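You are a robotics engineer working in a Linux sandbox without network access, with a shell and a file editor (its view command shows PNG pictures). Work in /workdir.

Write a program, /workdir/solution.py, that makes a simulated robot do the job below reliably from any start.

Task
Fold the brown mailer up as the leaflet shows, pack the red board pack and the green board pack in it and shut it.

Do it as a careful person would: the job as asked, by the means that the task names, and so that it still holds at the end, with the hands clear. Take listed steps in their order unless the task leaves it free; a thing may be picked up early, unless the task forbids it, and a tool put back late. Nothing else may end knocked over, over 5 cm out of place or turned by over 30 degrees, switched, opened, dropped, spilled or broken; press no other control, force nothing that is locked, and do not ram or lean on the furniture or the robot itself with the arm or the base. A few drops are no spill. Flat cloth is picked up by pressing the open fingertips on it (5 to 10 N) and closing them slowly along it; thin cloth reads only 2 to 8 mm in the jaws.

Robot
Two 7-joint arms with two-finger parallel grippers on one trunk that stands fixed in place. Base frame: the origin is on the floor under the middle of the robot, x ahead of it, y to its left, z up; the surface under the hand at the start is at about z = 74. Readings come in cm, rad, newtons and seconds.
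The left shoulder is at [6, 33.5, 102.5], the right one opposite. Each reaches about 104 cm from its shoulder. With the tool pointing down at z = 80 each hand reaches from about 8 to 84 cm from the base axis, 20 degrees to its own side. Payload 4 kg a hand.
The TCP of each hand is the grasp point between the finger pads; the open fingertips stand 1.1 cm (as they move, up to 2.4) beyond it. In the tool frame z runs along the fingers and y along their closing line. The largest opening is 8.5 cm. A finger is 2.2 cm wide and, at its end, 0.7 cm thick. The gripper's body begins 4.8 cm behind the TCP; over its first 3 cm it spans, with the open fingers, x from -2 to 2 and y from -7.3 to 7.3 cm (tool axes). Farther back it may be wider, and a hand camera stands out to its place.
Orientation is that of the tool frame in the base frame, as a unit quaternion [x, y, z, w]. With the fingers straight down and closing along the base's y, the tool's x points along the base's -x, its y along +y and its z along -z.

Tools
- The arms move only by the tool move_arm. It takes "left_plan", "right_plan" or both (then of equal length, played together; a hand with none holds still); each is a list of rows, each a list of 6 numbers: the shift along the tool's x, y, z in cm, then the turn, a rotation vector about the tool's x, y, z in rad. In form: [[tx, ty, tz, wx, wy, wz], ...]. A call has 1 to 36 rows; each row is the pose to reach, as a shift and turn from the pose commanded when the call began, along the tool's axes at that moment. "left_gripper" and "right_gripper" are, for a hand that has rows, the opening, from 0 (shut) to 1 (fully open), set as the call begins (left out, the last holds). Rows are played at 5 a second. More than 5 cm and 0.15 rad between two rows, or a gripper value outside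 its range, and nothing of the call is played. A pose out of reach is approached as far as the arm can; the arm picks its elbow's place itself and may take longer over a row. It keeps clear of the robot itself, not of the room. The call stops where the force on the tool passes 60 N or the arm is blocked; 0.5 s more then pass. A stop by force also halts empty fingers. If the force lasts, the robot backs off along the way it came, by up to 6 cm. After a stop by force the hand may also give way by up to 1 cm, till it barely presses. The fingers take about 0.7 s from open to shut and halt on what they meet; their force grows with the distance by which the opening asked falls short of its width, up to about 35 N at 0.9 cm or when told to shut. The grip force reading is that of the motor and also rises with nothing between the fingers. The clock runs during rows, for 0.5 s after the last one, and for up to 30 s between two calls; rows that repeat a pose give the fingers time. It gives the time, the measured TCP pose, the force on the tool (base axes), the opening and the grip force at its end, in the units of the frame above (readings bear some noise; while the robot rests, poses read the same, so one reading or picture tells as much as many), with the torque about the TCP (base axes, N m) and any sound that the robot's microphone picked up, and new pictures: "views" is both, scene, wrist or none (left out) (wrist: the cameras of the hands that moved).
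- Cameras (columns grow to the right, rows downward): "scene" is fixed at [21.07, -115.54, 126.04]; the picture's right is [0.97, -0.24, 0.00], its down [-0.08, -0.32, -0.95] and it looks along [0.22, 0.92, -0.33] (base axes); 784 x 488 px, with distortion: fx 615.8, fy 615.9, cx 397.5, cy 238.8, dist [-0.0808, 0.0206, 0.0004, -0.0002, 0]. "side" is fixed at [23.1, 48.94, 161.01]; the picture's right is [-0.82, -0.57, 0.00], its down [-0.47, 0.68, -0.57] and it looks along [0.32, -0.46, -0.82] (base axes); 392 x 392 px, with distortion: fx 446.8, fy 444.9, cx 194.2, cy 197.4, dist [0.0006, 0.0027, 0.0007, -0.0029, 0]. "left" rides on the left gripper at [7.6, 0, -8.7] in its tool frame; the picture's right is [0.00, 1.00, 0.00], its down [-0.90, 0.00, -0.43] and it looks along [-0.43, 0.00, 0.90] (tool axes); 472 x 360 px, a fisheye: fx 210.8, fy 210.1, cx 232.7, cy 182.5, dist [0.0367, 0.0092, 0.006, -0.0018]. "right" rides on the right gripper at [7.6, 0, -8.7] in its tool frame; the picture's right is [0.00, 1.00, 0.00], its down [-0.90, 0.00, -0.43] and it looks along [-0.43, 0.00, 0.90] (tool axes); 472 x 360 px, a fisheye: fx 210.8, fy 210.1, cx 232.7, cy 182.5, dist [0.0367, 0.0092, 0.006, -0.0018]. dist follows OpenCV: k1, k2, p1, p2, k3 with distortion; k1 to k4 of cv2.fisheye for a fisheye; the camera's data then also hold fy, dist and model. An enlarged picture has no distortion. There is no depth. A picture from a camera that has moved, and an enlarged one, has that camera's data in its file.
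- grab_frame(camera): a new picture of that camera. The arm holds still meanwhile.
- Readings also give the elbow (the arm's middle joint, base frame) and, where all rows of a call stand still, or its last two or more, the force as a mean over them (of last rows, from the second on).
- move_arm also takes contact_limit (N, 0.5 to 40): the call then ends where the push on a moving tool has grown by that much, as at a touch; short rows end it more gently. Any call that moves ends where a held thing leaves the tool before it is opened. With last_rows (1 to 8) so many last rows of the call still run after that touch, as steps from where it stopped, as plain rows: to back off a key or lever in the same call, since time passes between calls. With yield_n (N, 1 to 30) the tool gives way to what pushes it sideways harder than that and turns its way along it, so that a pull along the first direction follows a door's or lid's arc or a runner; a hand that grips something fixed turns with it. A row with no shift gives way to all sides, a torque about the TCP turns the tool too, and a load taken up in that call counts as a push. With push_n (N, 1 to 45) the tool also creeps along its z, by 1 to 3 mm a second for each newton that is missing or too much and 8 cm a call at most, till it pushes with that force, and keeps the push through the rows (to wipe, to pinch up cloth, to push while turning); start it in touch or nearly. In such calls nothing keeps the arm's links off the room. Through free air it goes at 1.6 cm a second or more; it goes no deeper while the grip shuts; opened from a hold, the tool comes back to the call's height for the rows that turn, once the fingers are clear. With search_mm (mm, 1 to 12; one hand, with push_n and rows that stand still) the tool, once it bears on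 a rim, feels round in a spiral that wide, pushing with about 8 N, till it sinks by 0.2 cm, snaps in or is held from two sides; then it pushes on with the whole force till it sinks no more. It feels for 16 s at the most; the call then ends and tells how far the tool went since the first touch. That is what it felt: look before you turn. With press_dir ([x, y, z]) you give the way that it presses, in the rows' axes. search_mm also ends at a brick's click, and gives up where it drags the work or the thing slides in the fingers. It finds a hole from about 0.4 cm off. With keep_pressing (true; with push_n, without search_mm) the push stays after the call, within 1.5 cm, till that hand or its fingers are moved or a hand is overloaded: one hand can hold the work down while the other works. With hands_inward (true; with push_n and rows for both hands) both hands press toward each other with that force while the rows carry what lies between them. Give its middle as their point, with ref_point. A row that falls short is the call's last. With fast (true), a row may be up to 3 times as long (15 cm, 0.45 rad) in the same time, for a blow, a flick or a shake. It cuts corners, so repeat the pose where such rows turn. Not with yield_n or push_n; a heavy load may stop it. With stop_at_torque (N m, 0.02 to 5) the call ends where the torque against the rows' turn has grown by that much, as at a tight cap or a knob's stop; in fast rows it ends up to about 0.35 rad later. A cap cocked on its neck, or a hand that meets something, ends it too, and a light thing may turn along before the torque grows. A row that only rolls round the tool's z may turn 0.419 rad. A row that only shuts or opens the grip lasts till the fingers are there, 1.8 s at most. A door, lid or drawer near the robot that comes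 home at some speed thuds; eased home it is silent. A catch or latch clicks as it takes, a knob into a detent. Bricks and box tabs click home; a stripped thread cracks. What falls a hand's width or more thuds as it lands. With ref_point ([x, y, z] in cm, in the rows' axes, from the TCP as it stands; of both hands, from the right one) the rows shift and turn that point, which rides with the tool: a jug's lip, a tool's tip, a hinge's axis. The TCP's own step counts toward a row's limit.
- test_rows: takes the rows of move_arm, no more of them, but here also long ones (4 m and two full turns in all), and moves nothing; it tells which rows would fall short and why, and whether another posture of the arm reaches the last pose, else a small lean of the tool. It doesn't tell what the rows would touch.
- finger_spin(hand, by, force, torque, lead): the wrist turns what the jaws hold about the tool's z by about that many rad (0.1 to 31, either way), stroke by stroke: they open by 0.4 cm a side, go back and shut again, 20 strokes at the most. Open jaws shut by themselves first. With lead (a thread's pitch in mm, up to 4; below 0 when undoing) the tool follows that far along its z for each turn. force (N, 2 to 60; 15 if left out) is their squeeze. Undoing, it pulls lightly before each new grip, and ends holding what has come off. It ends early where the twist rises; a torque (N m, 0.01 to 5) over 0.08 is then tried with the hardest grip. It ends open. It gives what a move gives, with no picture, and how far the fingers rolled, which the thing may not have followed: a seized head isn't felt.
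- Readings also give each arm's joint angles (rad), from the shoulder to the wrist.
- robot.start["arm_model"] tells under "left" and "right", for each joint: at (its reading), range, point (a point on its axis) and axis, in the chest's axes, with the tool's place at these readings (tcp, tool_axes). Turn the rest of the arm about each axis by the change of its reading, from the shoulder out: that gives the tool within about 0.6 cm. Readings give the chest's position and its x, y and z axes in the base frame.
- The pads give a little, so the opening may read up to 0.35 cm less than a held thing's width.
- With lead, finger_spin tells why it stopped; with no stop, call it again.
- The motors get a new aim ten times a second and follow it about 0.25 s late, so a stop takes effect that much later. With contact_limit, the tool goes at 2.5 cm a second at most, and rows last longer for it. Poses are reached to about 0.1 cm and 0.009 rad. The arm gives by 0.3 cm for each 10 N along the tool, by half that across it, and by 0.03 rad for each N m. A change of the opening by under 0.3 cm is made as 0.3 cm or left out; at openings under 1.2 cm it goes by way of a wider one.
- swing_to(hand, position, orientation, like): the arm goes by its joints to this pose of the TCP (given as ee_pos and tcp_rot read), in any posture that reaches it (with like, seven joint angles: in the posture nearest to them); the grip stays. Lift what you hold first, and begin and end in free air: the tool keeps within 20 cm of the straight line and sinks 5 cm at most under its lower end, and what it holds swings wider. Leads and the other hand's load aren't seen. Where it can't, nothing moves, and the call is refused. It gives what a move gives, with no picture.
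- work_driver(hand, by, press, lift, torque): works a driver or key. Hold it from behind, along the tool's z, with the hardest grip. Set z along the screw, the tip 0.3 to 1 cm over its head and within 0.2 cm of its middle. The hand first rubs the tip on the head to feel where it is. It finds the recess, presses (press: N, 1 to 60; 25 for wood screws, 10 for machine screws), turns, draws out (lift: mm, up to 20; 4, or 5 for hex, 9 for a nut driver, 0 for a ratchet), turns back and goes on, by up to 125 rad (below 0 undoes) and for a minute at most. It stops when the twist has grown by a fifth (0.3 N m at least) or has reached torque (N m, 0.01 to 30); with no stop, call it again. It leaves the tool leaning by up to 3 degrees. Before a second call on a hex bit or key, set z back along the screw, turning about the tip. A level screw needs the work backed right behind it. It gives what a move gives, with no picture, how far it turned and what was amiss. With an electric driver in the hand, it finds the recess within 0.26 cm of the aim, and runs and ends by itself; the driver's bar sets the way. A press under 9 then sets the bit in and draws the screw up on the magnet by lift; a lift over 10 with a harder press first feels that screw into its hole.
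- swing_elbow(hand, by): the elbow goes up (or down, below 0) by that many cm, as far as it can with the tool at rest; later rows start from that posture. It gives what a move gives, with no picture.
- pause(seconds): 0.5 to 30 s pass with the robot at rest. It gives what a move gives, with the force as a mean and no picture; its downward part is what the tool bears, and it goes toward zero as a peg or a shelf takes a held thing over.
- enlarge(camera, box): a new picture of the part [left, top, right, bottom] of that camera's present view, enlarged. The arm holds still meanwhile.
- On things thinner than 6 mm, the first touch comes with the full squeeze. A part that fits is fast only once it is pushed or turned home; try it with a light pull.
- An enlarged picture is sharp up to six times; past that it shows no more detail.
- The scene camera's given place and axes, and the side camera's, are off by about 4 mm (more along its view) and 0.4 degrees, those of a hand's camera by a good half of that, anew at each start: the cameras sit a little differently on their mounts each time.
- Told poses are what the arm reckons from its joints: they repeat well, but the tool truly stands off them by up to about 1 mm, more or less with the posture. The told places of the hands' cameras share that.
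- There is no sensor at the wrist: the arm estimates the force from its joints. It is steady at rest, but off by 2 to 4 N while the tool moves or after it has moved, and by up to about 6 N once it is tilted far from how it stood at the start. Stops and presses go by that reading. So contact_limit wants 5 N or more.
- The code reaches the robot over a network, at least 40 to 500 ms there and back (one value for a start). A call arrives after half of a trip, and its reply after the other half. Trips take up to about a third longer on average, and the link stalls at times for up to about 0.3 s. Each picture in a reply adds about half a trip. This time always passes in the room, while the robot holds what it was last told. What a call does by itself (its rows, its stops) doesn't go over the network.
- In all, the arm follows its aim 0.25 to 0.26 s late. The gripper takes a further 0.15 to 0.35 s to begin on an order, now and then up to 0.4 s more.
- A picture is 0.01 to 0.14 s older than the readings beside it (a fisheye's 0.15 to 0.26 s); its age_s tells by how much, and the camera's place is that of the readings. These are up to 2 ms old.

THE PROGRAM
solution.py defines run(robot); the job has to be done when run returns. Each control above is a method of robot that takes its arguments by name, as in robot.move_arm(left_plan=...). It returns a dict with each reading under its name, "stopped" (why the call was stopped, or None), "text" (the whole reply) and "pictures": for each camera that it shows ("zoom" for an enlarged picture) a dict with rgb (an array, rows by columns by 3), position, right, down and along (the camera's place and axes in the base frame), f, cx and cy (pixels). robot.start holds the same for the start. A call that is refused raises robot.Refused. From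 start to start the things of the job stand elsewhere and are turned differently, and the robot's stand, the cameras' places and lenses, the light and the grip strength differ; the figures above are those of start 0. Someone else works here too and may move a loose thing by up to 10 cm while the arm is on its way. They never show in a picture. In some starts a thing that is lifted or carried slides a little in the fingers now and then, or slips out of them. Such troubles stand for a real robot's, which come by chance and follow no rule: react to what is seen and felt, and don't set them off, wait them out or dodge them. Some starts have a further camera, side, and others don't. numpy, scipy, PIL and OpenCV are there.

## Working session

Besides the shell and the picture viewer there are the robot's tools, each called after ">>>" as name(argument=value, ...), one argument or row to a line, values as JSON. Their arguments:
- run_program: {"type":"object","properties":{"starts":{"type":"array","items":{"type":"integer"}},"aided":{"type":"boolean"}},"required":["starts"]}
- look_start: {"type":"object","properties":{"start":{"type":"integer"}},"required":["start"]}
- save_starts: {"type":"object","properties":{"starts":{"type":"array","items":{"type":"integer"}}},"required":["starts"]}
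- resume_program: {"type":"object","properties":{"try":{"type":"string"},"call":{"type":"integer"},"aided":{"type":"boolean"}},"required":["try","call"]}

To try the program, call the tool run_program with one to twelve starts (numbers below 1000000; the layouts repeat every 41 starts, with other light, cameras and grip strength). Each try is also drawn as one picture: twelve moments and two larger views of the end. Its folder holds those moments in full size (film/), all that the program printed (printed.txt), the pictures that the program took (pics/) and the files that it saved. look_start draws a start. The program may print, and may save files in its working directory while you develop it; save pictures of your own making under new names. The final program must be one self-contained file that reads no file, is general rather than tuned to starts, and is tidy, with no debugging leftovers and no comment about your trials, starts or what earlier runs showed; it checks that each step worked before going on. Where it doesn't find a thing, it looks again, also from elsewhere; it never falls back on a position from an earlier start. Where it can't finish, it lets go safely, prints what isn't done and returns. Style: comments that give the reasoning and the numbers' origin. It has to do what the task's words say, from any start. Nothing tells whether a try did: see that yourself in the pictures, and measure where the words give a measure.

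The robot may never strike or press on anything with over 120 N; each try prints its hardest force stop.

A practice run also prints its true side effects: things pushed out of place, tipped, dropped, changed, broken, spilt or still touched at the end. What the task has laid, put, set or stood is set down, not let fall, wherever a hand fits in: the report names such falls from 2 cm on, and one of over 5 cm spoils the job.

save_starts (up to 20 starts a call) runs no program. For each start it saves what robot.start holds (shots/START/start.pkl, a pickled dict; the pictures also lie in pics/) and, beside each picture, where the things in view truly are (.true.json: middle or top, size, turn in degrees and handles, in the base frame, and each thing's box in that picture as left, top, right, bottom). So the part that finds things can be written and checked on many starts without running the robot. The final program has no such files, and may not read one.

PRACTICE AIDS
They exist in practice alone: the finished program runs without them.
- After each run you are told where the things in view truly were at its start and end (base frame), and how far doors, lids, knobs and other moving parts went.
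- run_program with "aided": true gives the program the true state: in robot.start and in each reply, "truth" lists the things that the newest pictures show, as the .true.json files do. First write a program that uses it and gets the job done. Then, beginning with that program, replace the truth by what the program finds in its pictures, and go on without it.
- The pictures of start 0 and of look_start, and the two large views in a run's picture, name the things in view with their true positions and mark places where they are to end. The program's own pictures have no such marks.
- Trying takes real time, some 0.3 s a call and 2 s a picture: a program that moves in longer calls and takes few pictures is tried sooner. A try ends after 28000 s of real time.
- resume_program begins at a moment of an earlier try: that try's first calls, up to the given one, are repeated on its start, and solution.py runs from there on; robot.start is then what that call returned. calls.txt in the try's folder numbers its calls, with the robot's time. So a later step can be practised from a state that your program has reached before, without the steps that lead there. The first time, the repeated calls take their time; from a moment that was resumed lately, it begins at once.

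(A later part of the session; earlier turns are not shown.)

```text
truly, at the start (base frame, cm): brown mailer middle [58.6, 8.7, 74.1], turned -120.0 degrees; red board pack middle [54.1, 29.7, 75.0], turned -101.0 degrees; brown mailer inside top [58.9, 8.5, 74.2], turned -120.0 degrees; green board pack middle [72.0, -18.3, 75.0], turned 122.0 degrees; brown mailer right inner wall middle [50.5, -5.5, 74.1], turned to 0.0 degrees (shut 90.0, open 0.0); brown mailer right wall top middle [51.8, -3.3, 74.1], turned to 0.0 degrees (shut 90.0, open 0.0); brown mailer right back ear middle [59.9, -4.7, 74.1], turned to 0.0 degrees (shut 90.0, open 0.0); brown mailer right outer wall middle [53.1, -1.0, 74.1], turned to 0.0 degrees (shut 90.0, open 0.0); brown mailer right lid wing middle [67.7, -7.7, 74.1], turned to 0.0 degrees (shut 90.0, open 0.0); brown mailer right front ear middle [46.4, 3.0, 74.1], turned to -0.0 degrees (shut 90.0, open 0.0); brown mailer back wall middle [65.5, 4.8, 74.1], turned to -0.0 degrees (shut 90.0, open 0.0); brown mailer lid middle [72.3, 0.9, 74.1], turned to -0.0 degrees (shut 90.0, open 0.0); brown mailer front wall middle [51.7, 12.6, 74.1], turned to 0.0 degrees (shut 90.0, open 0.0); brown mailer left front ear middle [57.2, 22.1, 74.1], turned to -0.0 degrees (shut 90.0, open 0.0); brown mailer tuck flap middle [78.9, -2.8, 74.1], turned to -0.0 degrees (shut 90.0, open 0.0); brown mailer left outer wall middle [64.1, 18.5, 74.1], turned to -0.0 degrees (shut 90.0, open 0.0)
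truly, at the end (base frame, cm): brown mailer middle [54.4, -1.0, 74.1], turned 88.0 degrees; red board pack middle [54.9, 2.6, 75.2], turned -91.0 degrees; brown mailer inside top [54.0, -1.0, 74.2], turned 88.0 degrees; green board pack middle [54.8, -4.4, 75.2], turned 89.0 degrees; brown mailer left wall top middle [54.2, -9.6, 78.8], turned to 90.4 degrees (shut 90.0, open 0.0); brown mailer right wall top middle [54.7, 7.6, 78.8], turned to 91.8 degrees (shut 90.0, open 0.0); brown mailer left outer wall middle [54.2, -9.8, 76.5], turned to 89.4 degrees (shut 90.0, open 0.0); brown mailer left back ear middle [51.1, -9.5, 76.2], turned to 89.5 degrees (shut 90.0, open 0.0); brown mailer left lid wing middle [54.4, -9.0, 76.9], turned to 87.9 degrees (shut 90.0, open 0.0); brown mailer left inner wall middle [54.2, -9.3, 76.5], turned to 89.5 degrees (shut 90.0, open 0.0); brown mailer left front ear middle [57.4, -9.7, 76.3], turned to 89.5 degrees (shut 90.0, open 0.0); brown mailer right back ear middle [51.5, 7.7, 76.2], turned to 89.5 degrees (shut 90.0, open 0.0); brown mailer right outer wall middle [54.7, 7.9, 76.5], turned to 89.5 degrees (shut 90.0, open 0.0); brown mailer right lid wing middle [54.8, 7.1, 76.9], turned to 87.4 degrees (shut 90.0, open 0.0); brown mailer right inner wall middle [54.7, 7.4, 76.5], turned to 88.5 degrees (shut 90.0, open 0.0); brown mailer right front ear middle [57.9, 7.5, 76.3], turned to 89.5 degrees (shut 90.0, open 0.0)
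truly, parts that move: brown mailer right inner wall turns from 90 (shut) to 0 (open) degrees: 0 at the start, -29.5 to 104.8 on the way, 88.5 at the end; brown mailer right wall top turns from 90 (shut) to 0 (open) degrees: 0 at the start, 0 to 134.6 on the way, 91.8 at the end; brown mailer right back ear turns from 90 (shut) to 0 (open) degrees: 0 at the start, -26.2 to 151.4 on the way, 89.5 at the end; brown mailer right outer wall turns from 90 (shut) to 0 (open) degrees: 0 at the start, 0 to 90.5 on the way, 89.5 at the end; brown mailer right lid wing turns from 90 (shut) to 0 (open) degrees: 0 at the start, 0 to 154.2 on the way, 87.4 at the end; brown mailer right front ear turns from 90 (shut) to 0 (open) degrees: -0 at the start, -27.4 to 158.1 on the way, 89.5 at the end; brown mailer back wall turns from 90 (shut) to 0 (open) degrees: -0 at the start, -0.3 to 151.5 on the way, 90.4 at the end; brown mailer lid turns from 90 (shut) to 0 (open) degrees: -0 at the start, -15 to 91.1 on the way, 91.1 at the end
The mailer is folded, holds both packs and is shut.

start 8234: the program ran to its end; ended at 764 s after 373 calls; force stops 0; side effects: none; picture: runs/080_start8234/film.png
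truly, at the start (base frame, cm): brown mailer middle [54.7, -12.1, 74.1], turned 10.0 degrees; red board pack middle [54.5, 20.0, 75.0], turned 123.0 degrees; brown mailer inside top [54.6, -11.7, 74.2], turned 10.0 degrees; green board pack middle [57.8, -29.0, 75.0], turned 156.0 degrees; brown mailer tuck flap middle [50.8, 10.9, 74.1], turned to -0.0 degrees (shut 90.0, open 0.0); brown mailer lid middle [52.0, 3.4, 74.1], turned to -0.0 degrees (shut 90.0, open 0.0); brown mailer right lid wing middle [61.6, 5.4, 74.1], turned to 0.0 degrees (shut 90.0, open 0.0); brown mailer left front ear middle [45.2, -21.7, 74.1], turned to -0.0 degrees (shut 90.0, open 0.0); brown mailer left lid wing middle [42.4, 2.1, 74.1], turned to 0.0 degrees (shut 90.0, open 0.0); brown mailer front wall middle [56.0, -19.9, 74.1], turned to 0.0 degrees (shut 90.0, open 0.0); brown mailer back wall middle [53.4, -4.3, 74.1], turned to -0.0 degrees (shut 90.0, open 0.0); brown mailer left outer wall middle [43.7, -14.0, 74.1], turned to -0.0 degrees (shut 90.0, open 0.0); brown mailer left wall top middle [41.1, -14.5, 74.1], turned to 0.0 degrees (shut 90.0, open 0.0); brown mailer left inner wall middle [38.6, -14.9, 74.1], turned to 0.0 degrees (shut 90.0, open 0.0); brown mailer right back ear middle [64.2, -2.6, 74.1], turned to 0.0 degrees (shut 90.0, open 0.0); brown mailer left back ear middle [42.5, -6.3, 74.1], turned to 0.0 degrees (shut 90.0, open 0.0)
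truly, at the end (base frame, cm): brown mailer middle [50.8, 0.9, 74.1], turned 92.0 degrees; red board pack middle [50.9, 4.5, 75.2], turned 92.0 degrees; brown mailer inside top [50.4, 0.9, 74.2], turned 92.0 degrees; green board pack middle [51.2, -2.4, 75.2], turned 92.0 degrees; brown mailer right wall top middle [50.5, 9.5, 78.8], turned to 90.9 degrees (shut 90.0, open 0.0); brown mailer left wall top middle [51.1, -7.7, 78.8], turned to 90.9 degrees (shut 90.0, open 0.0); brown mailer right outer wall middle [50.5, 9.7, 76.5], turned to 89.5 degrees (shut 90.0, open 0.0); brown mailer right lid wing middle [50.7, 9.0, 76.9], turned to 87.5 degrees (shut 90.0, open 0.0); brown mailer right inner wall middle [50.5, 9.3, 76.5], turned to 89.3 degrees (shut 90.0, open 0.0); brown mailer right front ear middle [53.7, 9.6, 76.3], turned to 89.5 degrees (shut 90.0, open 0.0); brown mailer right back ear middle [47.4, 9.4, 76.2], turned to 89.5 degrees (shut 90.0, open 0.0); brown mailer left outer wall middle [51.1, -8.0, 76.5], turned to 89.4 degrees (shut 90.0, open 0.0); brown mailer left lid wing middle [51.2, -7.2, 76.9], turned to 88.1 degrees (shut 90.0, open 0.0); brown mailer left back ear middle [47.9, -7.8, 76.2], turned to 89.5 degrees (shut 90.0, open 0.0); brown mailer left inner wall middle [51.1, -7.5, 76.5], turned to 88.7 degrees (shut 90.0, open 0.0); brown mailer left front ear middle [54.3, -7.6, 76.3], turned to 89.5 degrees (shut 90.0, open 0.0)
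truly, parts that move: brown mailer tuck flap turns from 90 (shut) to 0 (open) degrees: -0 at the start, -12.8 to 107.4 on the way, 88.3 at the end; brown mailer lid turns from 90 (shut) to 0 (open) degrees: -0 at the start, -14.5 to 91.2 on the way, 91.2 at the end; brown mailer right lid wing turns from 90 (shut) to 0 (open) degrees: 0 at the start, 0 to 150.5 on the way, 87.5 at the end; brown mailer left front ear turns from 90 (shut) to 0 (open) degrees: -0 at the start, -27.7 to 156.2 on the way, 89.5 at the end; brown mailer left lid wing turns from 90 (shut) to 0 (open) degrees: 0 at the start, 0 to 149.1 on the way, 88.1 at the end; brown mailer front wall turns from 90 (shut) to 0 (open) degrees: 0 at the start, 0 to 149.6 on the way, 89.4 at the end; brown mailer back wall turns from 90 (shut) to 0 (open) degrees: -0 at the start, -0.2 to 150.4 on the way, 90.2 at the end; brown mailer left outer wall turns from 90 (shut) to 0 (open) degrees: -0 at the start, -0 to 90.5 on the way, 89.4 at the end
The mailer is folded, holds both packs and is shut.

start 8238: the program ran to its end; ended at 814 s after 324 calls; force stops 0; side effects: none; picture: runs/080_start8238/film.png
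truly, at the start (base frame, cm): brown mailer middle [47.8, -8.9, 74.1], turned -72.0 degrees; red board pack middle [54.2, 20.7, 75.0], turned 167.0 degrees; brown mailer inside top [48.2, -8.8, 74.2], turned -72.0 degrees; green board pack middle [42.0, -40.4, 75.0], turned 3.0 degrees; brown mailer left back ear middle [52.0, 4.0, 74.1], turned to 0.0 degrees (shut 90.0, open 0.0); brown mailer left lid wing middle [60.2, 5.2, 74.1], turned to 0.0 degrees (shut 90.0, open 0.0); brown mailer left inner wall middle [42.9, 6.7, 74.1], turned to 0.0 degrees (shut 90.0, open 0.0); brown mailer left wall top middle [43.7, 4.2, 74.1], turned to 0.0 degrees (shut 90.0, open 0.0); brown mailer left outer wall middle [44.5, 1.8, 74.1], turned to -0.0 degrees (shut 90.0, open 0.0); brown mailer right inner wall middle [52.8, -24.5, 74.1], turned to 0.0 degrees (shut 90.0, open 0.0); brown mailer right wall top middle [52.0, -22.0, 74.1], turned to 0.0 degrees (shut 90.0, open 0.0); brown mailer back wall middle [55.4, -6.5, 74.1], turned to -0.0 degrees (shut 90.0, open 0.0); brown mailer lid middle [62.9, -4.1, 74.1], turned to -0.0 degrees (shut 90.0, open 0.0); brown mailer left front ear middle [37.1, -0.7, 74.1], turned to -0.0 degrees (shut 90.0, open 0.0); brown mailer right front ear middle [43.7, -21.7, 74.1], turned to -0.0 degrees (shut 90.0, open 0.0); brown mailer right outer wall middle [51.2, -19.6, 74.1], turned to -0.0 degrees (shut 90.0, open 0.0)
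truly, at the end (base frame, cm): brown mailer middle [50.6, 0.6, 74.1], turned 90.0 degrees; red board pack middle [51.0, 4.1, 75.2], turned 90.0 degrees; brown mailer inside top [50.2, 0.6, 74.2], turned 90.0 degrees; green board pack middle [51.1, -2.7, 75.2], turned 90.0 degrees; brown mailer right wall top middle [50.6, 9.3, 78.8], turned to 91.6 degrees (shut 90.0, open 0.0); brown mailer left wall top middle [50.6, -8.0, 78.8], turned to 91.3 degrees (shut 90.0, open 0.0); brown mailer right outer wall middle [50.6, 9.5, 76.5], turned to 89.5 degrees (shut 90.0, open 0.0); brown mailer right lid wing middle [50.7, 8.7, 76.9], turned to 87.5 degrees (shut 90.0, open 0.0); brown mailer right inner wall middle [50.6, 9.0, 76.5], turned to 88.6 degrees (shut 90.0, open 0.0); brown mailer right back ear middle [47.4, 9.2, 76.2], turned to 89.5 degrees (shut 90.0, open 0.0); brown mailer right front ear middle [53.8, 9.3, 76.3], turned to 89.5 degrees (shut 90.0, open 0.0); brown mailer left outer wall middle [50.6, -8.2, 76.5], turned to 89.4 degrees (shut 90.0, open 0.0); brown mailer left lid wing middle [50.8, -7.4, 76.9], turned to 88.2 degrees (shut 90.0, open 0.0); brown mailer left inner wall middle [50.6, -7.7, 76.5], turned to 88.4 degrees (shut 90.0, open 0.0); brown mailer left back ear middle [47.5, -8.0, 76.2], turned to 89.5 degrees (shut 90.0, open 0.0); brown mailer left front ear middle [53.8, -8.0, 76.3], turned to 89.5 degrees (shut 90.0, open 0.0)
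truly, parts that move: brown mailer left back ear turns from 90 (shut) to 0 (open) degrees: 0 at the start, -22.1 to 153.7 on the way, 89.5 at the end; brown mailer left lid wing turns from 90 (shut) to 0 (open) degrees: 0 at the start, -0.1 to 154.7 on the way, 88.2 at the end; brown mailer left inner wall turns from 90 (shut) to 0 (open) degrees: 0 at the start, -25.6 to 105.2 on the way, 88.4 at the end; brown mailer left wall top turns from 90 (shut) to 0 (open) degrees: 0 at the start, 0 to 131.7 on the way, 91.3 at the end; brown mailer left outer wall turns from 90 (shut) to 0 (open) degrees: -0 at the start, -0 to 90.5 on the way, 89.4 at the end; brown mailer right inner wall turns from 90 (shut) to 0 (open) degrees: 0 at the start, -31.5 to 103.9 on the way, 88.6 at the end; brown mailer right wall top turns from 90 (shut) to 0 (open) degrees: 0 at the start, 0 to 135.3 on the way, 91.6 at the end; brown mailer back wall turns from 90 (shut) to 0 (open) degrees: -0 at the start, -0.5 to 150 on the way, 90.6 at the end
The mailer is folded, holds both packs and is shut.

start 8240: the program ran to its end; ended at 677 s after 318 calls; force stops 0; side effects: none; picture: runs/080_start8240/film.png
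truly, at the start (base frame, cm): brown mailer middle [58.7, 1.3, 74.1], turned 141.0 degrees; red board pack middle [62.6, 30.0, 75.0], turned 85.0 degrees; brown mailer inside top [58.4, 1.0, 74.2], turned 141.0 degrees; green board pack middle [65.0, -26.9, 75.0], turned -89.0 degrees; brown mailer right front ear middle [55.0, 14.3, 74.1], turned to -0.0 degrees (shut 90.0, open 0.0); brown mailer right inner wall middle [45.9, 11.5, 74.1], turned to 0.0 degrees (shut 90.0, open 0.0); brown mailer right wall top middle [47.9, 9.9, 74.1], turned to 0.0 degrees (shut 90.0, open 0.0); brown mailer right outer wall middle [49.9, 8.3, 74.1], turned to -0.0 degrees (shut 90.0, open 0.0); brown mailer tuck flap middle [44.1, -16.9, 74.1], turned to -0.0 degrees (shut 90.0, open 0.0); brown mailer left lid wing middle [56.3, -17.3, 74.1], turned to 0.0 degrees (shut 90.0, open 0.0); brown mailer front wall middle [63.6, 7.5, 74.1], turned to 0.0 degrees (shut 90.0, open 0.0); brown mailer right back ear middle [45.2, 2.1, 74.1], turned to 0.0 degrees (shut 90.0, open 0.0); brown mailer lid middle [48.8, -11.0, 74.1], turned to -0.0 degrees (shut 90.0, open 0.0); brown mailer left back ear middle [62.4, -11.7, 74.1], turned to 0.0 degrees (shut 90.0, open 0.0); brown mailer back wall middle [53.7, -4.9, 74.1], turned to -0.0 degrees (shut 90.0, open 0.0); brown mailer right lid wing middle [41.1, -5.2, 74.1], turned to 0.0 degrees (shut 90.0, open 0.0)
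truly, at the end (base frame, cm): brown mailer middle [54.5, -1.5, 74.1], turned 87.0 degrees; red board pack middle [54.9, 1.9, 75.2], turned 87.0 degrees; brown mailer inside top [54.1, -1.5, 74.2], turned 87.0 degrees; green board pack middle [54.6, -4.9, 75.2], turned -93.0 degrees; brown mailer left wall top middle [54.1, -10.1, 78.8], turned to 91.2 degrees (shut 90.0, open 0.0); brown mailer left outer wall middle [54.1, -10.3, 76.5], turned to 89.4 degrees (shut 90.0, open 0.0); brown mailer left back ear middle [51.0, -10.0, 76.2], turned to 89.5 degrees (shut 90.0, open 0.0); brown mailer left lid wing middle [54.3, -9.6, 76.9], turned to 87.9 degrees (shut 90.0, open 0.0); brown mailer left inner wall middle [54.1, -9.9, 76.5], turned to 88.7 degrees (shut 90.0, open 0.0); brown mailer right wall top middle [55.0, 7.1, 78.8], turned to 92.2 degrees (shut 90.0, open 0.0); brown mailer left front ear middle [57.3, -10.3, 76.3], turned to 89.5 degrees (shut 90.0, open 0.0); brown mailer right back ear middle [51.8, 7.2, 76.2], turned to 89.5 degrees (shut 90.0, open 0.0); brown mailer right outer wall middle [55.0, 7.3, 76.5], turned to 89.5 degrees (shut 90.0, open 0.0); brown mailer right lid wing middle [55.1, 6.6, 76.9], turned to 87.4 degrees (shut 90.0, open 0.0); brown mailer right inner wall middle [54.9, 6.9, 76.5], turned to 88.2 degrees (shut 90.0, open 0.0); brown mailer right front ear middle [58.2, 6.9, 76.3], turned to 89.5 degrees (shut 90.0, open 0.0)
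truly, parts that move: brown mailer right front ear turns from 90 (shut) to 0 (open) degrees: -0 at the start, -25.9 to 158 on the way, 89.5 at the end; brown mailer right inner wall turns from 90 (shut) to 0 (open) degrees: 0 at the start, -31.3 to 103.8 on the way, 88.2 at the end; brown mailer right wall top turns from 90 (shut) to 0 (open) degrees: 0 at the start, 0 to 135.3 on the way, 92.2 at the end; brown mailer right outer wall turns from 90 (shut) to 0 (open) degrees: -0 at the start, -0 to 90.5 on the way, 89.5 at the end; brown mailer tuck flap turns from 90 (shut) to 0 (open) degrees: -0 at the start, -5.6 to 102.9 on the way, 88.4 at the end; brown mailer left lid wing turns from 90 (shut) to 0 (open) degrees: 0 at the start, 0 to 150.3 on the way, 87.9 at the end; brown mailer front wall turns from 90 (shut) to 0 (open) degrees: 0 at the start, 0 to 148.1 on the way, 89.3 at the end; brown mailer right back ear turns from 90 (shut) to 0 (open) degrees: 0 at the start, -21.2 to 151.3 on the way, 89.5 at the end
The mailer is folded, holds both packs and is shut.
```

```bash
cd /workdir && ls runs | tail -15 && ./seq runs/080_start8226 | head -150; cat runs/080_start8226/printed.txt; ls runs/080_start8226 runs/080_start8226/pics | head -150
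```

```text
079_start8229
079_start8230
079_start8237
080_start29
080_start4112
080_start8208
080_start8214
080_start8222
080_start8224
080_start8226
080_start8228
080_start8232
080_start8234
080_start8238
080_start8240
runs/080_start8226
  1 1.0 .S.S.GG.
  9 30.4 GG.
  12 36.3 .GG.
  16 45.4 ..G.G.........GG.
  33 73.7 .G.G.........GG.
  49 97.3 .TT...G...................GG.
  78 154.9 .TT...G.............GG.
  101 201.0 ...G.......P...GG.
  119 240.1 ....G.....P.....GG.
  138 282.9 ...G.............GG.
  158 330.7 ...G.............GG.
  178 379.6 .G.......GG.
  190 405.5 ...G..........GG.
  207 437.8 .G.......GG.
  219 463.9 ...G.............GG.
  239 511.8 .G.......GG.
  251 536.2 ...G.............GG.
  271 585.9 .G.......GG.
  283 610.4 ...G....P...................GG.
  314 675.3 ...G................GG.
  337 719.2 ...G.....GG.
  349 749.6 ...G....P...................GG.
  380 817.9 ...G..............S.GG.
  403 862.9 ...G................P..................GG.
  445 945.4 ...G...GG.
  455 962.3 ...G...GG.
  465 978.9 ...G...GG.
  475 996.2 ...G...GG.
  485 1012.7 .G...........GG.
  501 1045.6 .G...........................GG.
  533 1119.4 .G.G..........GG.
  550 1150.9 .G.G..........GG.
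  567 1183.5 ...G..........GG.
The mailer is folded, holds both packs and is shut.
runs/080_start8226:
calls.txt
film
film.png
pics
printed.txt
solution.py

runs/080_start8226/pics:
000_left.json
000_left.png
000_right.json
000_right.png
000_scene.json
000_scene.png
000_side.json
000_side.png
008_left.json
008_left.png
009_right.json
009_right.png
012_left.json
012_left.png
013_right.json
013_right.png
017_left.json
017_left.png
018_right.json
018_right.png
024_left.json
024_left.png
026_left.json
026_left.png
039_left.json
039_left.png
040_right.json
040_right.png
044_right.json
044_right.png
046_right.json
046_right.png
059_left.json
059_left.png
060_right.json
060_right.png
070_left.json
070_left.png
096_left.json
096_left.png
097_right.json
097_right.png
106_right.json
106_right.png
123_left.json
123_left.png
124_right.json
124_right.png
130_left.json
130_left.png
144_left.json
144_left.png
145_right.json
145_right.png
152_right.json
152_right.png
166_left.json
166_left.png
167_right.json
167_right.png
173_left.json
173_left.png
189_left.json
189_left.png
190_right.json
190_right.png
196_right.json
196_right.png
212_left.json
212_left.png
213_right.json
213_right.png
216_right.json
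216_right.png
225_left.json
225_left.png
226_right.json
226_right.png
231_right.json
231_right.png
243_left.json
243_left.png
244_right.json
244_right.png
248_right.json
248_right.png
256_left.json
256_left.png
257_right.json
257_right.png
263_right.json
263_right.png
278_left.json
278_left.png
279_right.json
279_right.png
282_right.json
282_right.png
291_left.json
291_left.png
292_right.json
292_right.png
297_right.json
297_right.png
313_left.json
313_left.png
314_right.json
314_right.png
317_right.json
317_right.png
325_left.json
325_left.png
326_right.json
326_right.png
332_right.json
332_right.png
358_left.json
358_left.png
359_right.json
359_right.png
364_right.json
364_right.png
382_left.json
382_left.png
383_right.json
383_right.png
389_right.json
389_right.png
395_left.json
395_left.png
396_right.json
396_right.png
401_right.json
401_right.png
428_left.json
428_left.png
429_right.json
429_right.png
434_right.json
434_right.png
452_left.json
```

```bash
cd /workdir && cat src/job.py
```

```text
# ------------------------------------------------------------------------------------------ general skills

POSTURE = np.array([10, 18, 0, 90, 0, 72, -40])  # joint angles: elbow up, fingers down before the shoulder
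# With the cameras facing out, ahead and back in turn, these views cover the table and its near edge.
LOOKOUTS = [{hand: TABLETOP.pose([x, 22 * s, 28], [0, 0], spin * s) for hand, s in SIDE.items()}
            for x, spin in ((48, 90), (56, -20), (42, -160))]


def rest(hand, out=26):
    """A waiting pose, higher than the upright lid."""
    return TABLETOP.pose([50, out * SIDE[hand], 20], [0, 0], 30 * SIDE[hand])


def hold_pose(frame, place, lean, spin):
    """Shut fingers with their lowest corner on flat card at `place`."""
    axes = attitude(lean, spin)
    corner = [-HALF_FINGER * np.sign(axes[2, 0]), -0.35 * np.sign(axes[2, 1]), TIP]
    return frame.pose([*place, CARD], lean, spin, corner)


class Skills:
    """What all the steps share: getting about, and holding down, lifting and gripping card. A `crease` is a
    frame on a crease of a flat panel, with its x toward the panel's free edge."""

    def __init__(self, arms, bench):
        self.arms, self.bench = arms, bench

    @property
    def box(self):
        return self.bench.box

    def go_both(self, paths, **options):
        why = self.arms.move(paths, **options)
        if why:
            raise Trouble(why)

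    def go(self, hand, *poses, grip=None, **options):
        self.go_both({hand: poses}, grip=None if grip is None else {hand: grip}, **options)

    def travel(self, goals, over, grip=None):
        """Through free air: up till the fingertips are `over` the table, across, and down to the goals."""
        self.go_both({hand: [at_least(self.arms.pose[hand], over + TIP), at_least(goal, over + TIP), goal]
                      for hand, goal in goals.items()}, grip=grip, hold=1)
        self.arms.sync(goals)

    def confirm(self, holder):
        """Someone may have moved the mailer while the hand that is to steady it was on its way."""
        self.arms.holder = holder
        if self.bench.box_has_moved(holder):
            raise Trouble('the mailer is not where it was')

    def press(self, holder, pose, force=20):
        """Holds the card down with twice the force that is needed to lift a flap. Arm and fingers give by
        about 1 cm for 18 N, and so keep up the push while the other hand works."""
        self.go(holder, raised(pose, 0.3), raised(pose, -0.3), step=0.7)
        for _ in range(3):
            missing = force - self.arms.force(holder)[2]
            if abs(missing) < 4:
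                return self.confirm(holder)
            self.go(holder, raised(self.arms.pose[holder], -missing / 18), step=0.5)
        raise Trouble('the card cannot be held down')

    def flick(self, hand, crease, width, spin, aside=0):
        """Lifts a flat panel, under which no finger fits. The side of the shut fingertips pushes on its cut
        edge with some 10 N and then rises about the crease, and friction takes the edge along. Bent to 56
        degrees, the panel stays about 30 degrees up. The other hand holds the blank in line with the push."""
        corner = [-HALF_FINGER * cos(spin), 0, TIP]

        def tip(x, z):
            return crease.pose([x, 0, z], [-1, aside], spin, corner)

        def push():
            return (self.arms.force(hand) - idle) @ crease.axes[:, 0]

        for _ in range(4):
            self.go(hand, tip(width + 0.8, 0.6))
            idle = self.arms.force(hand)
            # The card is hardly thicker than the arm is exact, so the fingers feel for the table first.
            self.go(hand, tip(width + 0.8, -0.25), step=0.5)
            p, axes = self.arms.measured(hand)
            floor = max(crease.local(p + axes @ corner)[2], -0.15)
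            # Sideways, arm and fingers give by about 1 cm for 22 N.
            r = width - 0.5
            self.go(hand, tip(width + 0.3, floor - 0.12), tip(r, floor - 0.12), step=0.5)
            for _ in range(3):
                if push() <= 8:
                    r -= min(0.3, (10.5 - push()) / 22)
                    self.go(hand, tip(r, floor - 0.12))
            arc = [tip(r * cos(a), floor - 0.08 + (r - a / 300) * sin(a))
                   for a in (3, 7, 12, 18, 25, 32, 40, 48, 56)]
            self.go(hand, *arc[:5])
            lifted = push() > 3.5  # had the edge slipped off, the push would be gone
            self.go(hand, *arc[5:])
            self.go(hand, tip(width - 0.8, 3.6), tip(width + 0.8, 2.5))
            if lifted:
                return
        raise Trouble('a flap does not come off the table')

    def scoop(self, hand, crease, spin, slant=0):
        """Slides the lower finger under a lifted panel, and closes the fingers loosely about it."""
        gap = 4.0
        lower = fingertip(gap, sin(spin), -HALF_FINGER * np.sign(slant))

        def tip(x, z, lean):
            return crease.pose([x, 0, z], [lean, 0], spin, lower, slant)

        self.go(hand, tip(7.4, 4, 30), grip=gap)
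        self.go(hand, tip(6, 1.5, 34), tip(5.2, 0.25, 34), step=1.5)
        self.go(hand, tip(3.9, 0.25, 34), tip(3, 0.3, 30), step=0.8)
        self.go(hand, tip(2.6, 0.3, 24), grip=1.2, hold=2)

    def pinch(self, hand):
        """Shuts the fingers; one thickness of card reads 0.2 cm between them."""
        self.go(hand, self.arms.pose[hand], grip=0, hold=3)
        if not 0.08 < self.arms.opening(hand) < 0.45:
            raise Trouble('the card is not between the fingers')

    def let_wall_go(self, hand, pose):
        self.go(hand, pose, grip=2.2, hold=2)
        self.go(hand, raised(pose, 5), step=1.5)


# --------------------------------------------------------------------------------------- turning the blank

SIDE_FLAP = 4.54  # the width of the panel that becomes a side's inner wall
Grip = namedtuple('Grip', 'merit side hand flick_spin spin slant approach path')


class Turning(Skills):
    """Brings the mailer to the workplace. Fingers slide on card as easily as card does on the mat, so it
    cannot be dragged by pressing on it: a flap is lifted as a handle, and the blank slides along under it."""

    def flap_crease(self, s):
        """The last crease of a side flap, at a place where the finger beside it misses the table's edge."""
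        return max((self.box.sub([14.01 * s, v, 0], 90 - 90 * s) for v in (0, 3, -3)),
                   key=lambda crease: min(abs(crease.at([5, 0, 0])[0] - self.bench.edge), 1.2))

    def grips(self, frames):
        """The ways to take a side flap, each with as much of the way as its arm can go. A flap that is up
        already counts most, since the other one has to stay flat for the hand that holds the back wall's
        fold; then come the length of the way, the room to spare and an upright hand."""
        box, tops = self.box, self.bench.obstacles()
        for s, hand, flick_spin, spin, slant in itertools.product(
                (1, -1), HANDS, (0, 180), (90, -90), (0, 22, -22)):
            crease = self.flap_crease(s)
            flick = crease.pose([5, 0, 0], [0, 0], flick_spin)
            scoop = crease.pose([7, 0, 2], [34, 0], spin, slant=slant)
            p, axes = crease.pose([0.75, 0, 2.3], [22, 0], spin, slant=slant)
            carried = [(frame.at(box.local(p)), frame.axes @ box.axes.T @ axes) for frame in frames]
            path = list(itertools.takewhile(lambda pose: ease(hand, pose) > 0, carried))
            margin = min(ease(hand, flick), ease(hand, scoop), room(arm_shape(hand, scoop)[4:], tops), 3)
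            twist = abs(lean_and_spin(flick[1], hand) - lean_and_spin(scoop[1], hand))[2]
            if path and margin > -1 and twist < 120:
                merit = (25 * self.bench.flap_is_up(s) + len(path) + 8 * (len(path) == len(frames))
                         + 4 * margin - abs(slant) / 2)
                yield Grip(merit, s, hand, flick_spin, spin, slant, [raised(flick, 4), flick, scoop], path)

    def holds(self, grip):
        """Poses in which the other hand holds the blank in line with the flap, the roomiest first."""
        hand, holder = grip.hand, OTHER[grip.hand]
        crease, tops = self.flap_crease(grip.side), self.bench.obstacles()
        coming = swept(hand, rest(hand, 40), *grip.approach, grip.path[0])
        options = []
        for x, toward, lean, off in itertools.product(
                (4.3, 10, 18), range(90, 271, 30), (25, 35), range(-70, 71, 35)):
            hold = hold_pose(crease, [-x, 0], lean * heading(toward), toward + off)
            if ease(holder, hold) > 0:
                shape = arm_shape(holder, hold)[4:]
                margin = min(ease(holder, hold), room(shape, tops), clearance(shape, coming), 3)
                options.append((margin - lean / 100 - x / 100 - abs(off) / 500, hold))
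        for margin, hold in sorted(options, key=lambda option: -option[0]):
            going = swept(holder, hold, backed(hold, 10), rest(holder, 46))
            if margin > 0 and clearance(going, arm_shape(hand, grip.path[0])) > 0.5:
                yield hold

    def choose(self, frames):
        """The best grip and hold of which the robot itself confirms that it can make them and go at least
        half of the grip's way."""
        for grip in sorted(self.grips(frames), key=lambda grip: -grip.merit):
            hand, approach, path = grip.hand, grip.approach, grip.path
            stops = [*range(0, len(path) - 1, 3), len(path) - 1]
            reached = self.arms.reached({hand: approach + [path[k] for k in stops]}) - len(approach)
            if reached <= len(stops) / 2:
                continue
            for hold in itertools.islice(self.holds(grip), 6):
                if self.arms.reached({hand: approach, OTHER[hand]: [raised(hold, 4), hold]}) == len(approach):
                    return grip._replace(path=path[:stops[reached - 1] + 1]), hold
        raise Trouble('the blank is out of reach')

    def turn_blank(self):
        """One grip's worth of the way to the workplace."""
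        frames = self.bench.way_to_workplace()
        self.travel({hand: rest(hand, 40) for hand in HANDS}, 20)
        grip, hold = self.choose(frames)
        hand, holder, path, crease = grip.hand, OTHER[grip.hand], grip.path, self.flap_crease(grip.side)
        self.travel({holder: raised(hold, 1.5)}, 4, grip={holder: 0})
        self.press(holder, hold)
        self.travel({hand: crease.pose([6.5, 0, 4], [0, 0], grip.flick_spin)}, 4, grip={hand: 0})
        if not self.bench.flap_is_up(grip.side):
            self.flick(hand, crease, SIDE_FLAP, grip.flick_spin)
        self.scoop(hand, crease, grip.spin, grip.slant)
        self.go(hand, path[0], step=0.8)
        self.pinch(hand)
        self.bench.folds['inner', grip.side] = 32  # where it springs back to from the 68 degrees in the grip
        self.go(holder, raised(hold, 2), backed(hold, 10), rest(holder, 46))
        self.go(hand, *path, step=2.5, carrying=True)
        self.bench.box = frames[len(path) - 1]
        self.go(hand, path[-1], grip=3.5, hold=2)
        self.go(hand, backed(path[-1], 3))

    def slide_back(self):
        """Once the front wall stands, it is the handle for a mailer that has been pushed out of place."""
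        s = 1 if self.box.origin[1] > 0 else -1
        hand = HAND_AT[s]
        frames = self.bench.way_to_workplace()
        path = [frame.pose([3.5 * s, -5.7, 2.7], [0, 8], 90 - 90 * s) for frame in frames]
        self.travel({hand: raised(path[0], 4)}, 8, grip={hand: 2.6})
        self.confirm(hand)
        self.go(hand, path[0], step=1.5)
        self.pinch(hand)
        self.go(hand, *path, step=2, carrying=True)
        self.let_wall_go(hand, path[-1])
        self.bench.box = frames[-1]


# ------------------------------------------------------------------------------------------------- folding

SLACK = 13  # a crease may be seen this far short of its angle; the later steps take that up
TUCK = 48  # the tuck flap is creased only so far, to keep it out of the way of the hands with the packs
LID_HINGE = np.array([5.8, 4.73])  # in v and z, with the back wall upright
LID = 11.02  # from the lid's hinge to the tuck flap's crease


class Folding(Skills):
    """The leaflet's steps, at the workplace. In each one hand steadies the mailer while the other folds, and
    both lean apart with their cameras outward. A crease keeps about 0.6 of the angle to which it was bent,
    so what is to stand square is bent to some 150 degrees and held there for a few seconds."""

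    def __init__(self, arms, bench):
        super().__init__(arms, bench)
        self.squeezes = Counter()  # how often each side wall has been squeezed shut

    def front_wall(self):
        s = 1 if self.box.origin[1] > 0 else -1
        hand, holder = HAND_AT[s], HAND_AT[-s]
        crease = self.box.sub([2.6 * s, -5.6, 0], -90)  # beside the thumb notch
        hold = hold_pose(self.box, [2 * s, 4.5], [-18 * s, 22], 90 + 90 * s)

        def tip(x, z):
            return crease.pose([x, 0, z], [0, 0], 0, [-HALF_FINGER, 0, TIP])

        self.travel({holder: raised(hold, 1.5), hand: tip(5.5, 2)}, 8, grip={hand: 0, holder: 0})
        self.press(holder, hold)
        if self.bench.folds['front'] < 20:
            self.flick(hand, crease, 4.63, 0)
        # The fingertips take the lifted edge upright, and push the wall on over at 3.5 cm from its crease.
        up = [tip(4.4 * cos(a), 4.4 * sin(a) - 0.8) for a in (20, 30, 40, 50)]
        over = [tip(3.5 * cos(a) + CARD / 2, 3.5 * sin(a) + 0.1) for a in (90, 105, 120, 133, 145, 156)]
        self.go(hand, tip(5.3, 0.2), tip(4.35, 0.2), *up, tip(1.5, 2.9), *over, step=1)
        self.arms.pause(6)
        self.go(hand, tip(-2.6, 2.4), tip(-1.2, 3.4), tip(1.5, 3.8), tip(2, 7), step=1.5)

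    def back_wall(self):
        """The back wall carries the lid, whose end overhangs the table. The fingers go under that end and
        raise the whole sheet, then slide down its back to bend the wall itself. The lid sweeps over the base
        meanwhile, so the other hand holds a side flap that is still flat."""
        s = -1 if self.bench.flap_is_up(1) else 1
        hand, holder = HAND_AT[-s], HAND_AT[s]
        crease = self.box.sub([4.3 * s, 5.65, 0], 90)  # near the holder, lest the push spin the blank
        hold = hold_pose(self.box, [13 * s, -1.5], [35 * s, 0], 90 - 90 * s)

        def tip(x, z, lean, across=0):
            return crease.pose([x, across * s, z], [lean, 0], -90 * s, [0, 0.7 * s, 2.3])

        def under(a, lean, deep=2):
            """The sheet's end, raised by the angle a, rests `deep` up the back of the fingers."""
            r = 20.0 - a / 75
            return tip(r * cos(a) - deep * sin(lean), r * sin(a) - deep * cos(lean), lean, 7.5)

        self.travel({holder: raised(hold, 1.5), hand: tip(20.6, 2, 28, 7.5)}, 8, grip={hand: 0, holder: 0})
        self.press(holder, hold)
        self.go(hand, tip(20.4, -1.3, 28, 7.5), under(0, 28, 1.5), step=1.5)
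< truncated lines 285-584 >
...f, colour, hand, within):
        """The pack's frame by a picture from this hand, if it lies `within` of where it was last seen."""
        was = self.bench.packs[colour]
        found = self.bench.find_pack([self.bench.view(hand)], colour)
        pack = self.bench.packs[colour]
        if not found or np.linalg.norm(pack.origin - was.origin) > within or abs(pack.yaw - was.yaw) > 15:
            raise Trouble(f'the {colour} pack is not where it was')
        return pack

    def check_grip(self, hand):
        """The fingers are asked for 1 cm less than the pack's width; they get there only if it is gone."""
        if self.arms.opening(hand) < self.arms.grip[hand] + 0.4:
            raise Trouble('a pack has slipped from the fingers')

    def lower(self, hand, *poses):
        """Lowers a pack gently, and no farther than till it touches: it may have slid in the fingers."""
        self.arms.move({hand: poses}, step=0.45, carrying=True, contact_limit=12)
        self.check_grip(hand)

    def carry(self, hand, *poses):
        """If the way is cut short, the pack is lowered onto what is under it, so that it is not let fall."""
        why = self.arms.move({hand: poses}, step=2.5, carrying=True)
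        if why:
            self.go(hand, self.arms.pose[hand], grip=self.arms.grip[hand], hold=2)
        self.check_grip(hand)
        if why:
            self.lower(hand, raised(self.arms.pose[hand], TABLE + TIP - self.arms.pose[hand][0][2]))
            raise Trouble(why)

    def set_down(self, colour, hand, place, grasp):
        """Lets the pack go once it is down. If it touches higher than it can have slid, it has met something
        else, and is kept."""
        goal = pack_pose(place, grasp)
        self.lower(hand, raised(goal, min(2.5, self.arms.pose[hand][0][2] - goal[0][2])), goal)
        if self.arms.pose[hand][0][2] > goal[0][2] + 1.7:
            return False
        self.go(hand, self.arms.pose[hand], grip=self.arms.grip[hand] + 1.6, hold=2)
        self.go(hand, raised(goal, 2.5), step=1.5)
        self.bench.packs[colour] = place
        self.bench.astray.discard(colour)
        return True

    def stroke(self, hand, poses, gap):
        """Moves a fallen pack that lies too near a wall for a finger to get behind it. The fingertips feel
        for its top at the first pose, press on it with some 3 N and draw it along through the others."""
        self.travel({hand: raised(poses[0], 3.5)}, 9, grip={hand: gap})
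        self.arms.move({hand: [raised(poses[0], -1)]}, step=0.25, contact_limit=6)
        touch = self.arms.pose[hand][0][2] - poses[0][0][2]
        self.go(hand, *[raised(pose, touch - 0.15) for pose in poses], step=0.35)

    def lay_flat(self, colour):
        """Draws a tipped pack's upper edge away from the nearer side wall till the pack lies down."""
        pack = self.bench.packs[colour]
        hand, (spin, _), _ = self.choose_grasp(colour, PACKING_GRASPS)
        points = np.vstack(pack_shape(self.bench.rolls[colour]))
        ridge = points[points[:, 2] > points[:, 2].max() - 0.5].mean(axis=0)
        away = max((1, -1), key=lambda x: abs(abs(self.box.local(pack.at([x, 0, 0]))[0]) - 8.6))
        self.stroke(hand, [pack.pose(ridge + [away * x, 0, z], 10 * heading(spin), spin)
                           for x, z in ((0, 0), (2, -0.05), (4.5, -1))], 0.6)

    def move_aside(self, colour):
        """Sets the pack on the nearest place that is clear of the work, well on the mat, clear of the
        leaflet, in easy reach on its hand's side and a hand's width from the other pack."""
        bench = self.bench
        hand, grasp, _ = self.choose_grasp(colour, ALL_GRASPS)
        pack = bench.packs[colour]
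        other = next(frame for name, frame in bench.packs.items() if name != colour)
        x, y = GRID[..., 0], GRID[..., 1]

        def distance(point):
            return np.linalg.norm(GRID - point[:2], axis=2)

        margin = np.min([bench.work_area() - 6, ndimage.distance_transform_edt(bench.free) * CELL - 5,
                         bench.foot - 9 - x, x - 32, 59 - distance(shoulder(hand)), SIDE[hand] * y,
                         distance(other.origin) - 14], axis=0)
        score = np.minimum(margin, 0.5) - 0.02 * distance(pack.origin)
        place = on_table([*GRID.reshape(-1, 2)[score.argmax()], pack.yaw])
        self.take(colour, hand, grasp)
        self.carry(hand, pack_pose(place, grasp, 1.2))
        if not self.set_down(colour, hand, place, grasp):
            raise Trouble(f'the {colour} pack does not reach the table')

    def pack(self, colour):
        """The packs lie side by side with their length along v, and a finger's room between them. A pack
        travels low, rises beside the box, and crosses the wall with 2 cm to spare in case it has slid."""
        bench = self.bench
        hand, grasp, _ = self.choose_grasp(colour, PACKING_GRASPS)
        s = SIDE[hand]
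        goal = 3.3 * s
        for other in PACKS:
            if other != colour and bench.inside(other):
                taken = self.box.local(bench.packs[other].origin)[0]
                goal = -np.sign(taken) * np.clip(6.6 - abs(taken), 3.3, 4.2)

        def spot(u, v):
            return self.box.sub([u, v, CARD], -90 - grasp[0])

        def over(u, v, lift):
            return pack_pose(spot(u, v), grasp, lift)

        way = [over(16 * s, -2.5, 1.2), over(14 * s, -2.5, 6.8), over(goal, -1.9, 6.8), over(goal, -0.9, 4.8)]
        if bench.inside(colour):
            u, v, _ = self.box.local(bench.packs[colour].origin)
            self.stroke(hand, [over(u, v, PACK[2]), over(goal, -0.2, PACK[2])], 1.5)
        else:
            self.take(colour, hand, grasp)
            self.carry(hand, *(way[2:] if bench.on_walls(colour) else way))
            if not self.set_down(colour, hand, spot(goal, -0.2), grasp):
                # It is put down beside the box, to be gripped afresh.
                self.carry(hand, *way[::-1])
                self.set_down(colour, hand, spot(16 * s, -2.5), grasp)
                raise Trouble(f'the {colour} pack does not reach the bottom of the box')
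        self.go(hand, over(goal, -1.5, 5.5), over(4 * s, -5, 9), step=2.5)


# ------------------------------------------------------------------------------------------------- the job

TRIES = 5
SIDE_NAME = {1: 'right', -1: 'left'}
# What it is called, what does it, what tells that it is done, the creases' angles that it should leave,
# and the pack that it moves.
Step = namedtuple('Step', 'what act done angles pack', defaults=(None, {}, None))


class Job(Skills):
    """Takes the steps in their order, looks after each, and repeats what has not taken."""

    def __init__(self, robot):
        super().__init__(Arms(robot), Bench(robot))
        self.turning, self.folding, self.packing = (
            skill(self.arms, self.bench) for skill in (Turning, Folding, Packing))
        self.failures = Trouble, robot.Refused
        self.tries = Counter()

    def settle(self, leeway):
        """Working low can leave a wrist flipped or an elbow out, which costs reach. An arm whose joints have
        strayed by more than `leeway` swings back to its usual posture, in short stretches if need be."""
        arms = self.arms
        for hand in sorted(HANDS, key=lambda h: SIDE[h] * arms.pose[h][0][1]):
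            if abs(arms.joints(hand) - POSTURE)[:6].max() > leeway:
                arms.move({hand: [at_least(arms.pose[hand], 32)]})
                if not arms.swing(hand, POSTURE):
                    for joints in np.linspace(arms.joints(hand), POSTURE, 7)[1:]:
                        arms.swing(hand, joints)

    def view_from(self, poses):
        self.travel(poses, 22, grip=dict.fromkeys(HANDS, FULL_OPEN))
        return [self.bench.view(hand) for hand in HANDS]

    def survey(self):
        self.settle(0)
        views = [view for poses in LOOKOUTS for view in self.view_from(poses)]
        if not self.bench.find_blank(views):
            raise Trouble('the flat mailer is not found')
        self.bench.map_table(views)
        for colour in PACKS:
            if not self.bench.find_pack(views, colour):
                raise Trouble(f'the {colour} pack is not found')
        self.travel({hand: rest(hand) for hand in HANDS}, 20)

    def look(self, step):
        """Measures the mailer and the packs after a step. Both cameras look back at the mailer from beyond
        its front, where the lid hides least; what they do not find is sought from the lookouts."""
        bench = self.bench
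        x, y = min(self.box.origin[0] + 5, 60), self.box.origin[1] / 2

        def way_out(pose, s):
            aside = [np.clip(pose[0][0], 32, 60), y + 23 * s, 22]
            return [at_least(pose, 11), TABLETOP.pose(aside, [0, 0], 30 * s)]

        def found(thing):
            return bench.find_pack(views, thing) if thing in PACKS else bench.find_box(views, step.angles)

        self.arms.move({hand: way_out(self.arms.pose[hand], s) for hand, s in SIDE.items()})
        self.settle(50)
        views = self.view_from({hand: TABLETOP.pose([x, y + 8.6 * s, 23], 15 * heading(55 * s), 55 * s)
                                for hand, s in SIDE.items()})
        missing = [thing for thing in ('mailer', step.pack) if thing and not found(thing)]
        # The packs that are not in hand show only at the pictures' rims, which is enough to see them moved.
        for colour in PACKS:
            if colour != step.pack:
                bench.find_pack(views, colour, unless_within=2)
        for poses in LOOKOUTS:
            if missing:
                views += self.view_from(poses)
                missing = [thing for thing in missing if not found(thing)]
        self.travel({hand: rest(hand) for hand in HANDS}, 20)
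        if missing:
            raise Trouble('the mailer or a pack is not found again')

    def retreat(self):
        """Lets go of whatever is held or pressed, the holder last, and draws both hands out the way that
        they point."""
        arms = self.arms
        arms.sync()
        for hand in sorted(HANDS, key=lambda h: h == arms.holder):
            if arms.pose[hand][0][2] < TABLE + 22:
                arms.move({hand: [arms.pose[hand]]}, grip={hand: arms.opening(hand) + 0.8}, hold=2)
                arms.move({hand: [backed(arms.pose[hand], 5)]}, step=1.5)
                p, axes = raised(arms.pose[hand], 5)
                arms.move({hand: [(p, attitude([0, 0], lean_and_spin(axes, hand)[2]))]}, step=1.5)

    def trouble_with(self, act):
        """Does `act`. If it fails, the hands retreat, and what went wrong is returned."""
        try:
            act()
        except self.failures as trouble:
            self.retreat()
            return trouble
        return None

    def insist(self, look):
        for _ in range(3):
            trouble = self.trouble_with(look)
            if not trouble:
                return
        raise trouble

    def attempt(self, step):
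        """Tries a step once. Whether it runs through or not, the look afterward tells how things stand."""
        self.tries[step.what] += 1
        if self.tries[step.what] > TRIES:
            raise Trouble(f'{step.what} failed {TRIES} times')
        self.trouble_with(step.act)
        self.insist(partial(self.look, step))

    def preparation(self):
        """What has to be seen to before the next step, if anything: the packs have to lie flat and out of
        the way, and the mailer at the workplace."""
        bench, packing = self.bench, self.packing
        for colour in PACKS:
            if bench.tipped(colour):
                return Step(f'laying the {colour} pack flat', partial(packing.lay_flat, colour), pack=colour)
            aside = Step(f'moving the {colour} pack aside', partial(packing.move_aside, colour), pack=colour)
            # At first a little more room is asked for, so that no pack needs moving amid the folding.
            if not packing.well_placed(colour, 0 if bench.front_is_up() or self.tries[aside.what] else 0.7):
                return aside
        if bench.at_workplace():
            return None
        if bench.front_is_up():
            return Step('sliding the mailer back', self.turning.slide_back)
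        return Step('turning the blank', self.turning.turn_blank)

    def fold(self, what, act, angles, tabs=0):
        """A fold is done when its creases are seen at their angles and, all told, so many tabs have been
        heard to click. A click may go unheard, so after the last push the picture alone decides."""
        def done():
            return (all(self.bench.folds[crease] >= angle - SLACK for crease, angle in angles.items())
                    and (self.arms.clicks >= tabs or self.tries[what] == TRIES))

        return Step(what, act, done, angles)

    def steps(self):
        """The leaflet's steps, with the packs going in before the last."""
        bench, folding = self.bench, self.folding
        yield self.fold('raising the front wall', folding.front_wall, {'front': 87})
        yield self.fold('raising the back wall', folding.back_wall, {'back': 87})
        for s in (-1, 1):
            yield self.fold(f'folding in the {SIDE_NAME[s]} ears', partial(folding.ears, s),
                            {('back ear', s): 90, ('front ear', s): 90})
        for s, tabs in ((1, 2), (-1, 4)):
            yield self.fold(f'locking the {SIDE_NAME[s]} wall', partial(folding.side_wall, s),
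                            {('outer', s): 90, ('top', s): 90, ('inner', s): 90}, tabs)
        yield self.fold('folding the right wing', partial(folding.lid_flaps, 1), {('wing', 1): 90})
        yield self.fold('folding the left wing and the tuck flap', partial(folding.lid_flaps, -1),
                        {('wing', -1): 90, 'tuck': TUCK})
        # Both packs are checked once more, since the second may have pushed the first.
        for colour in PACKS * 2:
            yield Step(f'packing the {colour} pack', partial(self.packing.pack, colour),
                       partial(bench.packed, colour), pack=colour)
        # A lid whose flap is not tucked in springs far open, so one that stays level is shut.
        yield Step('shutting the lid', folding.shut, lambda: bench.folds['lid'] > 85, {'lid': 90, 'tuck': 90})

    def work(self):
        steps = list(self.steps())
        finished = {step.what: False for step in steps}
        try:
            self.insist(self.survey)
            for step in steps:
                finished[step.what] = False
                while not step.done():
                    self.attempt(self.preparation() or step)
                finished[step.what] = True
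        except self.failures as trouble:
            self.retreat()
            print(f'Stopped: {trouble}. Not done:', '; '.join(itertools.filterfalse(finished.get, finished)))
        else:
            print('The mailer is folded, holds both packs and is shut.')


def run(robot):
    Job(robot).work()
```

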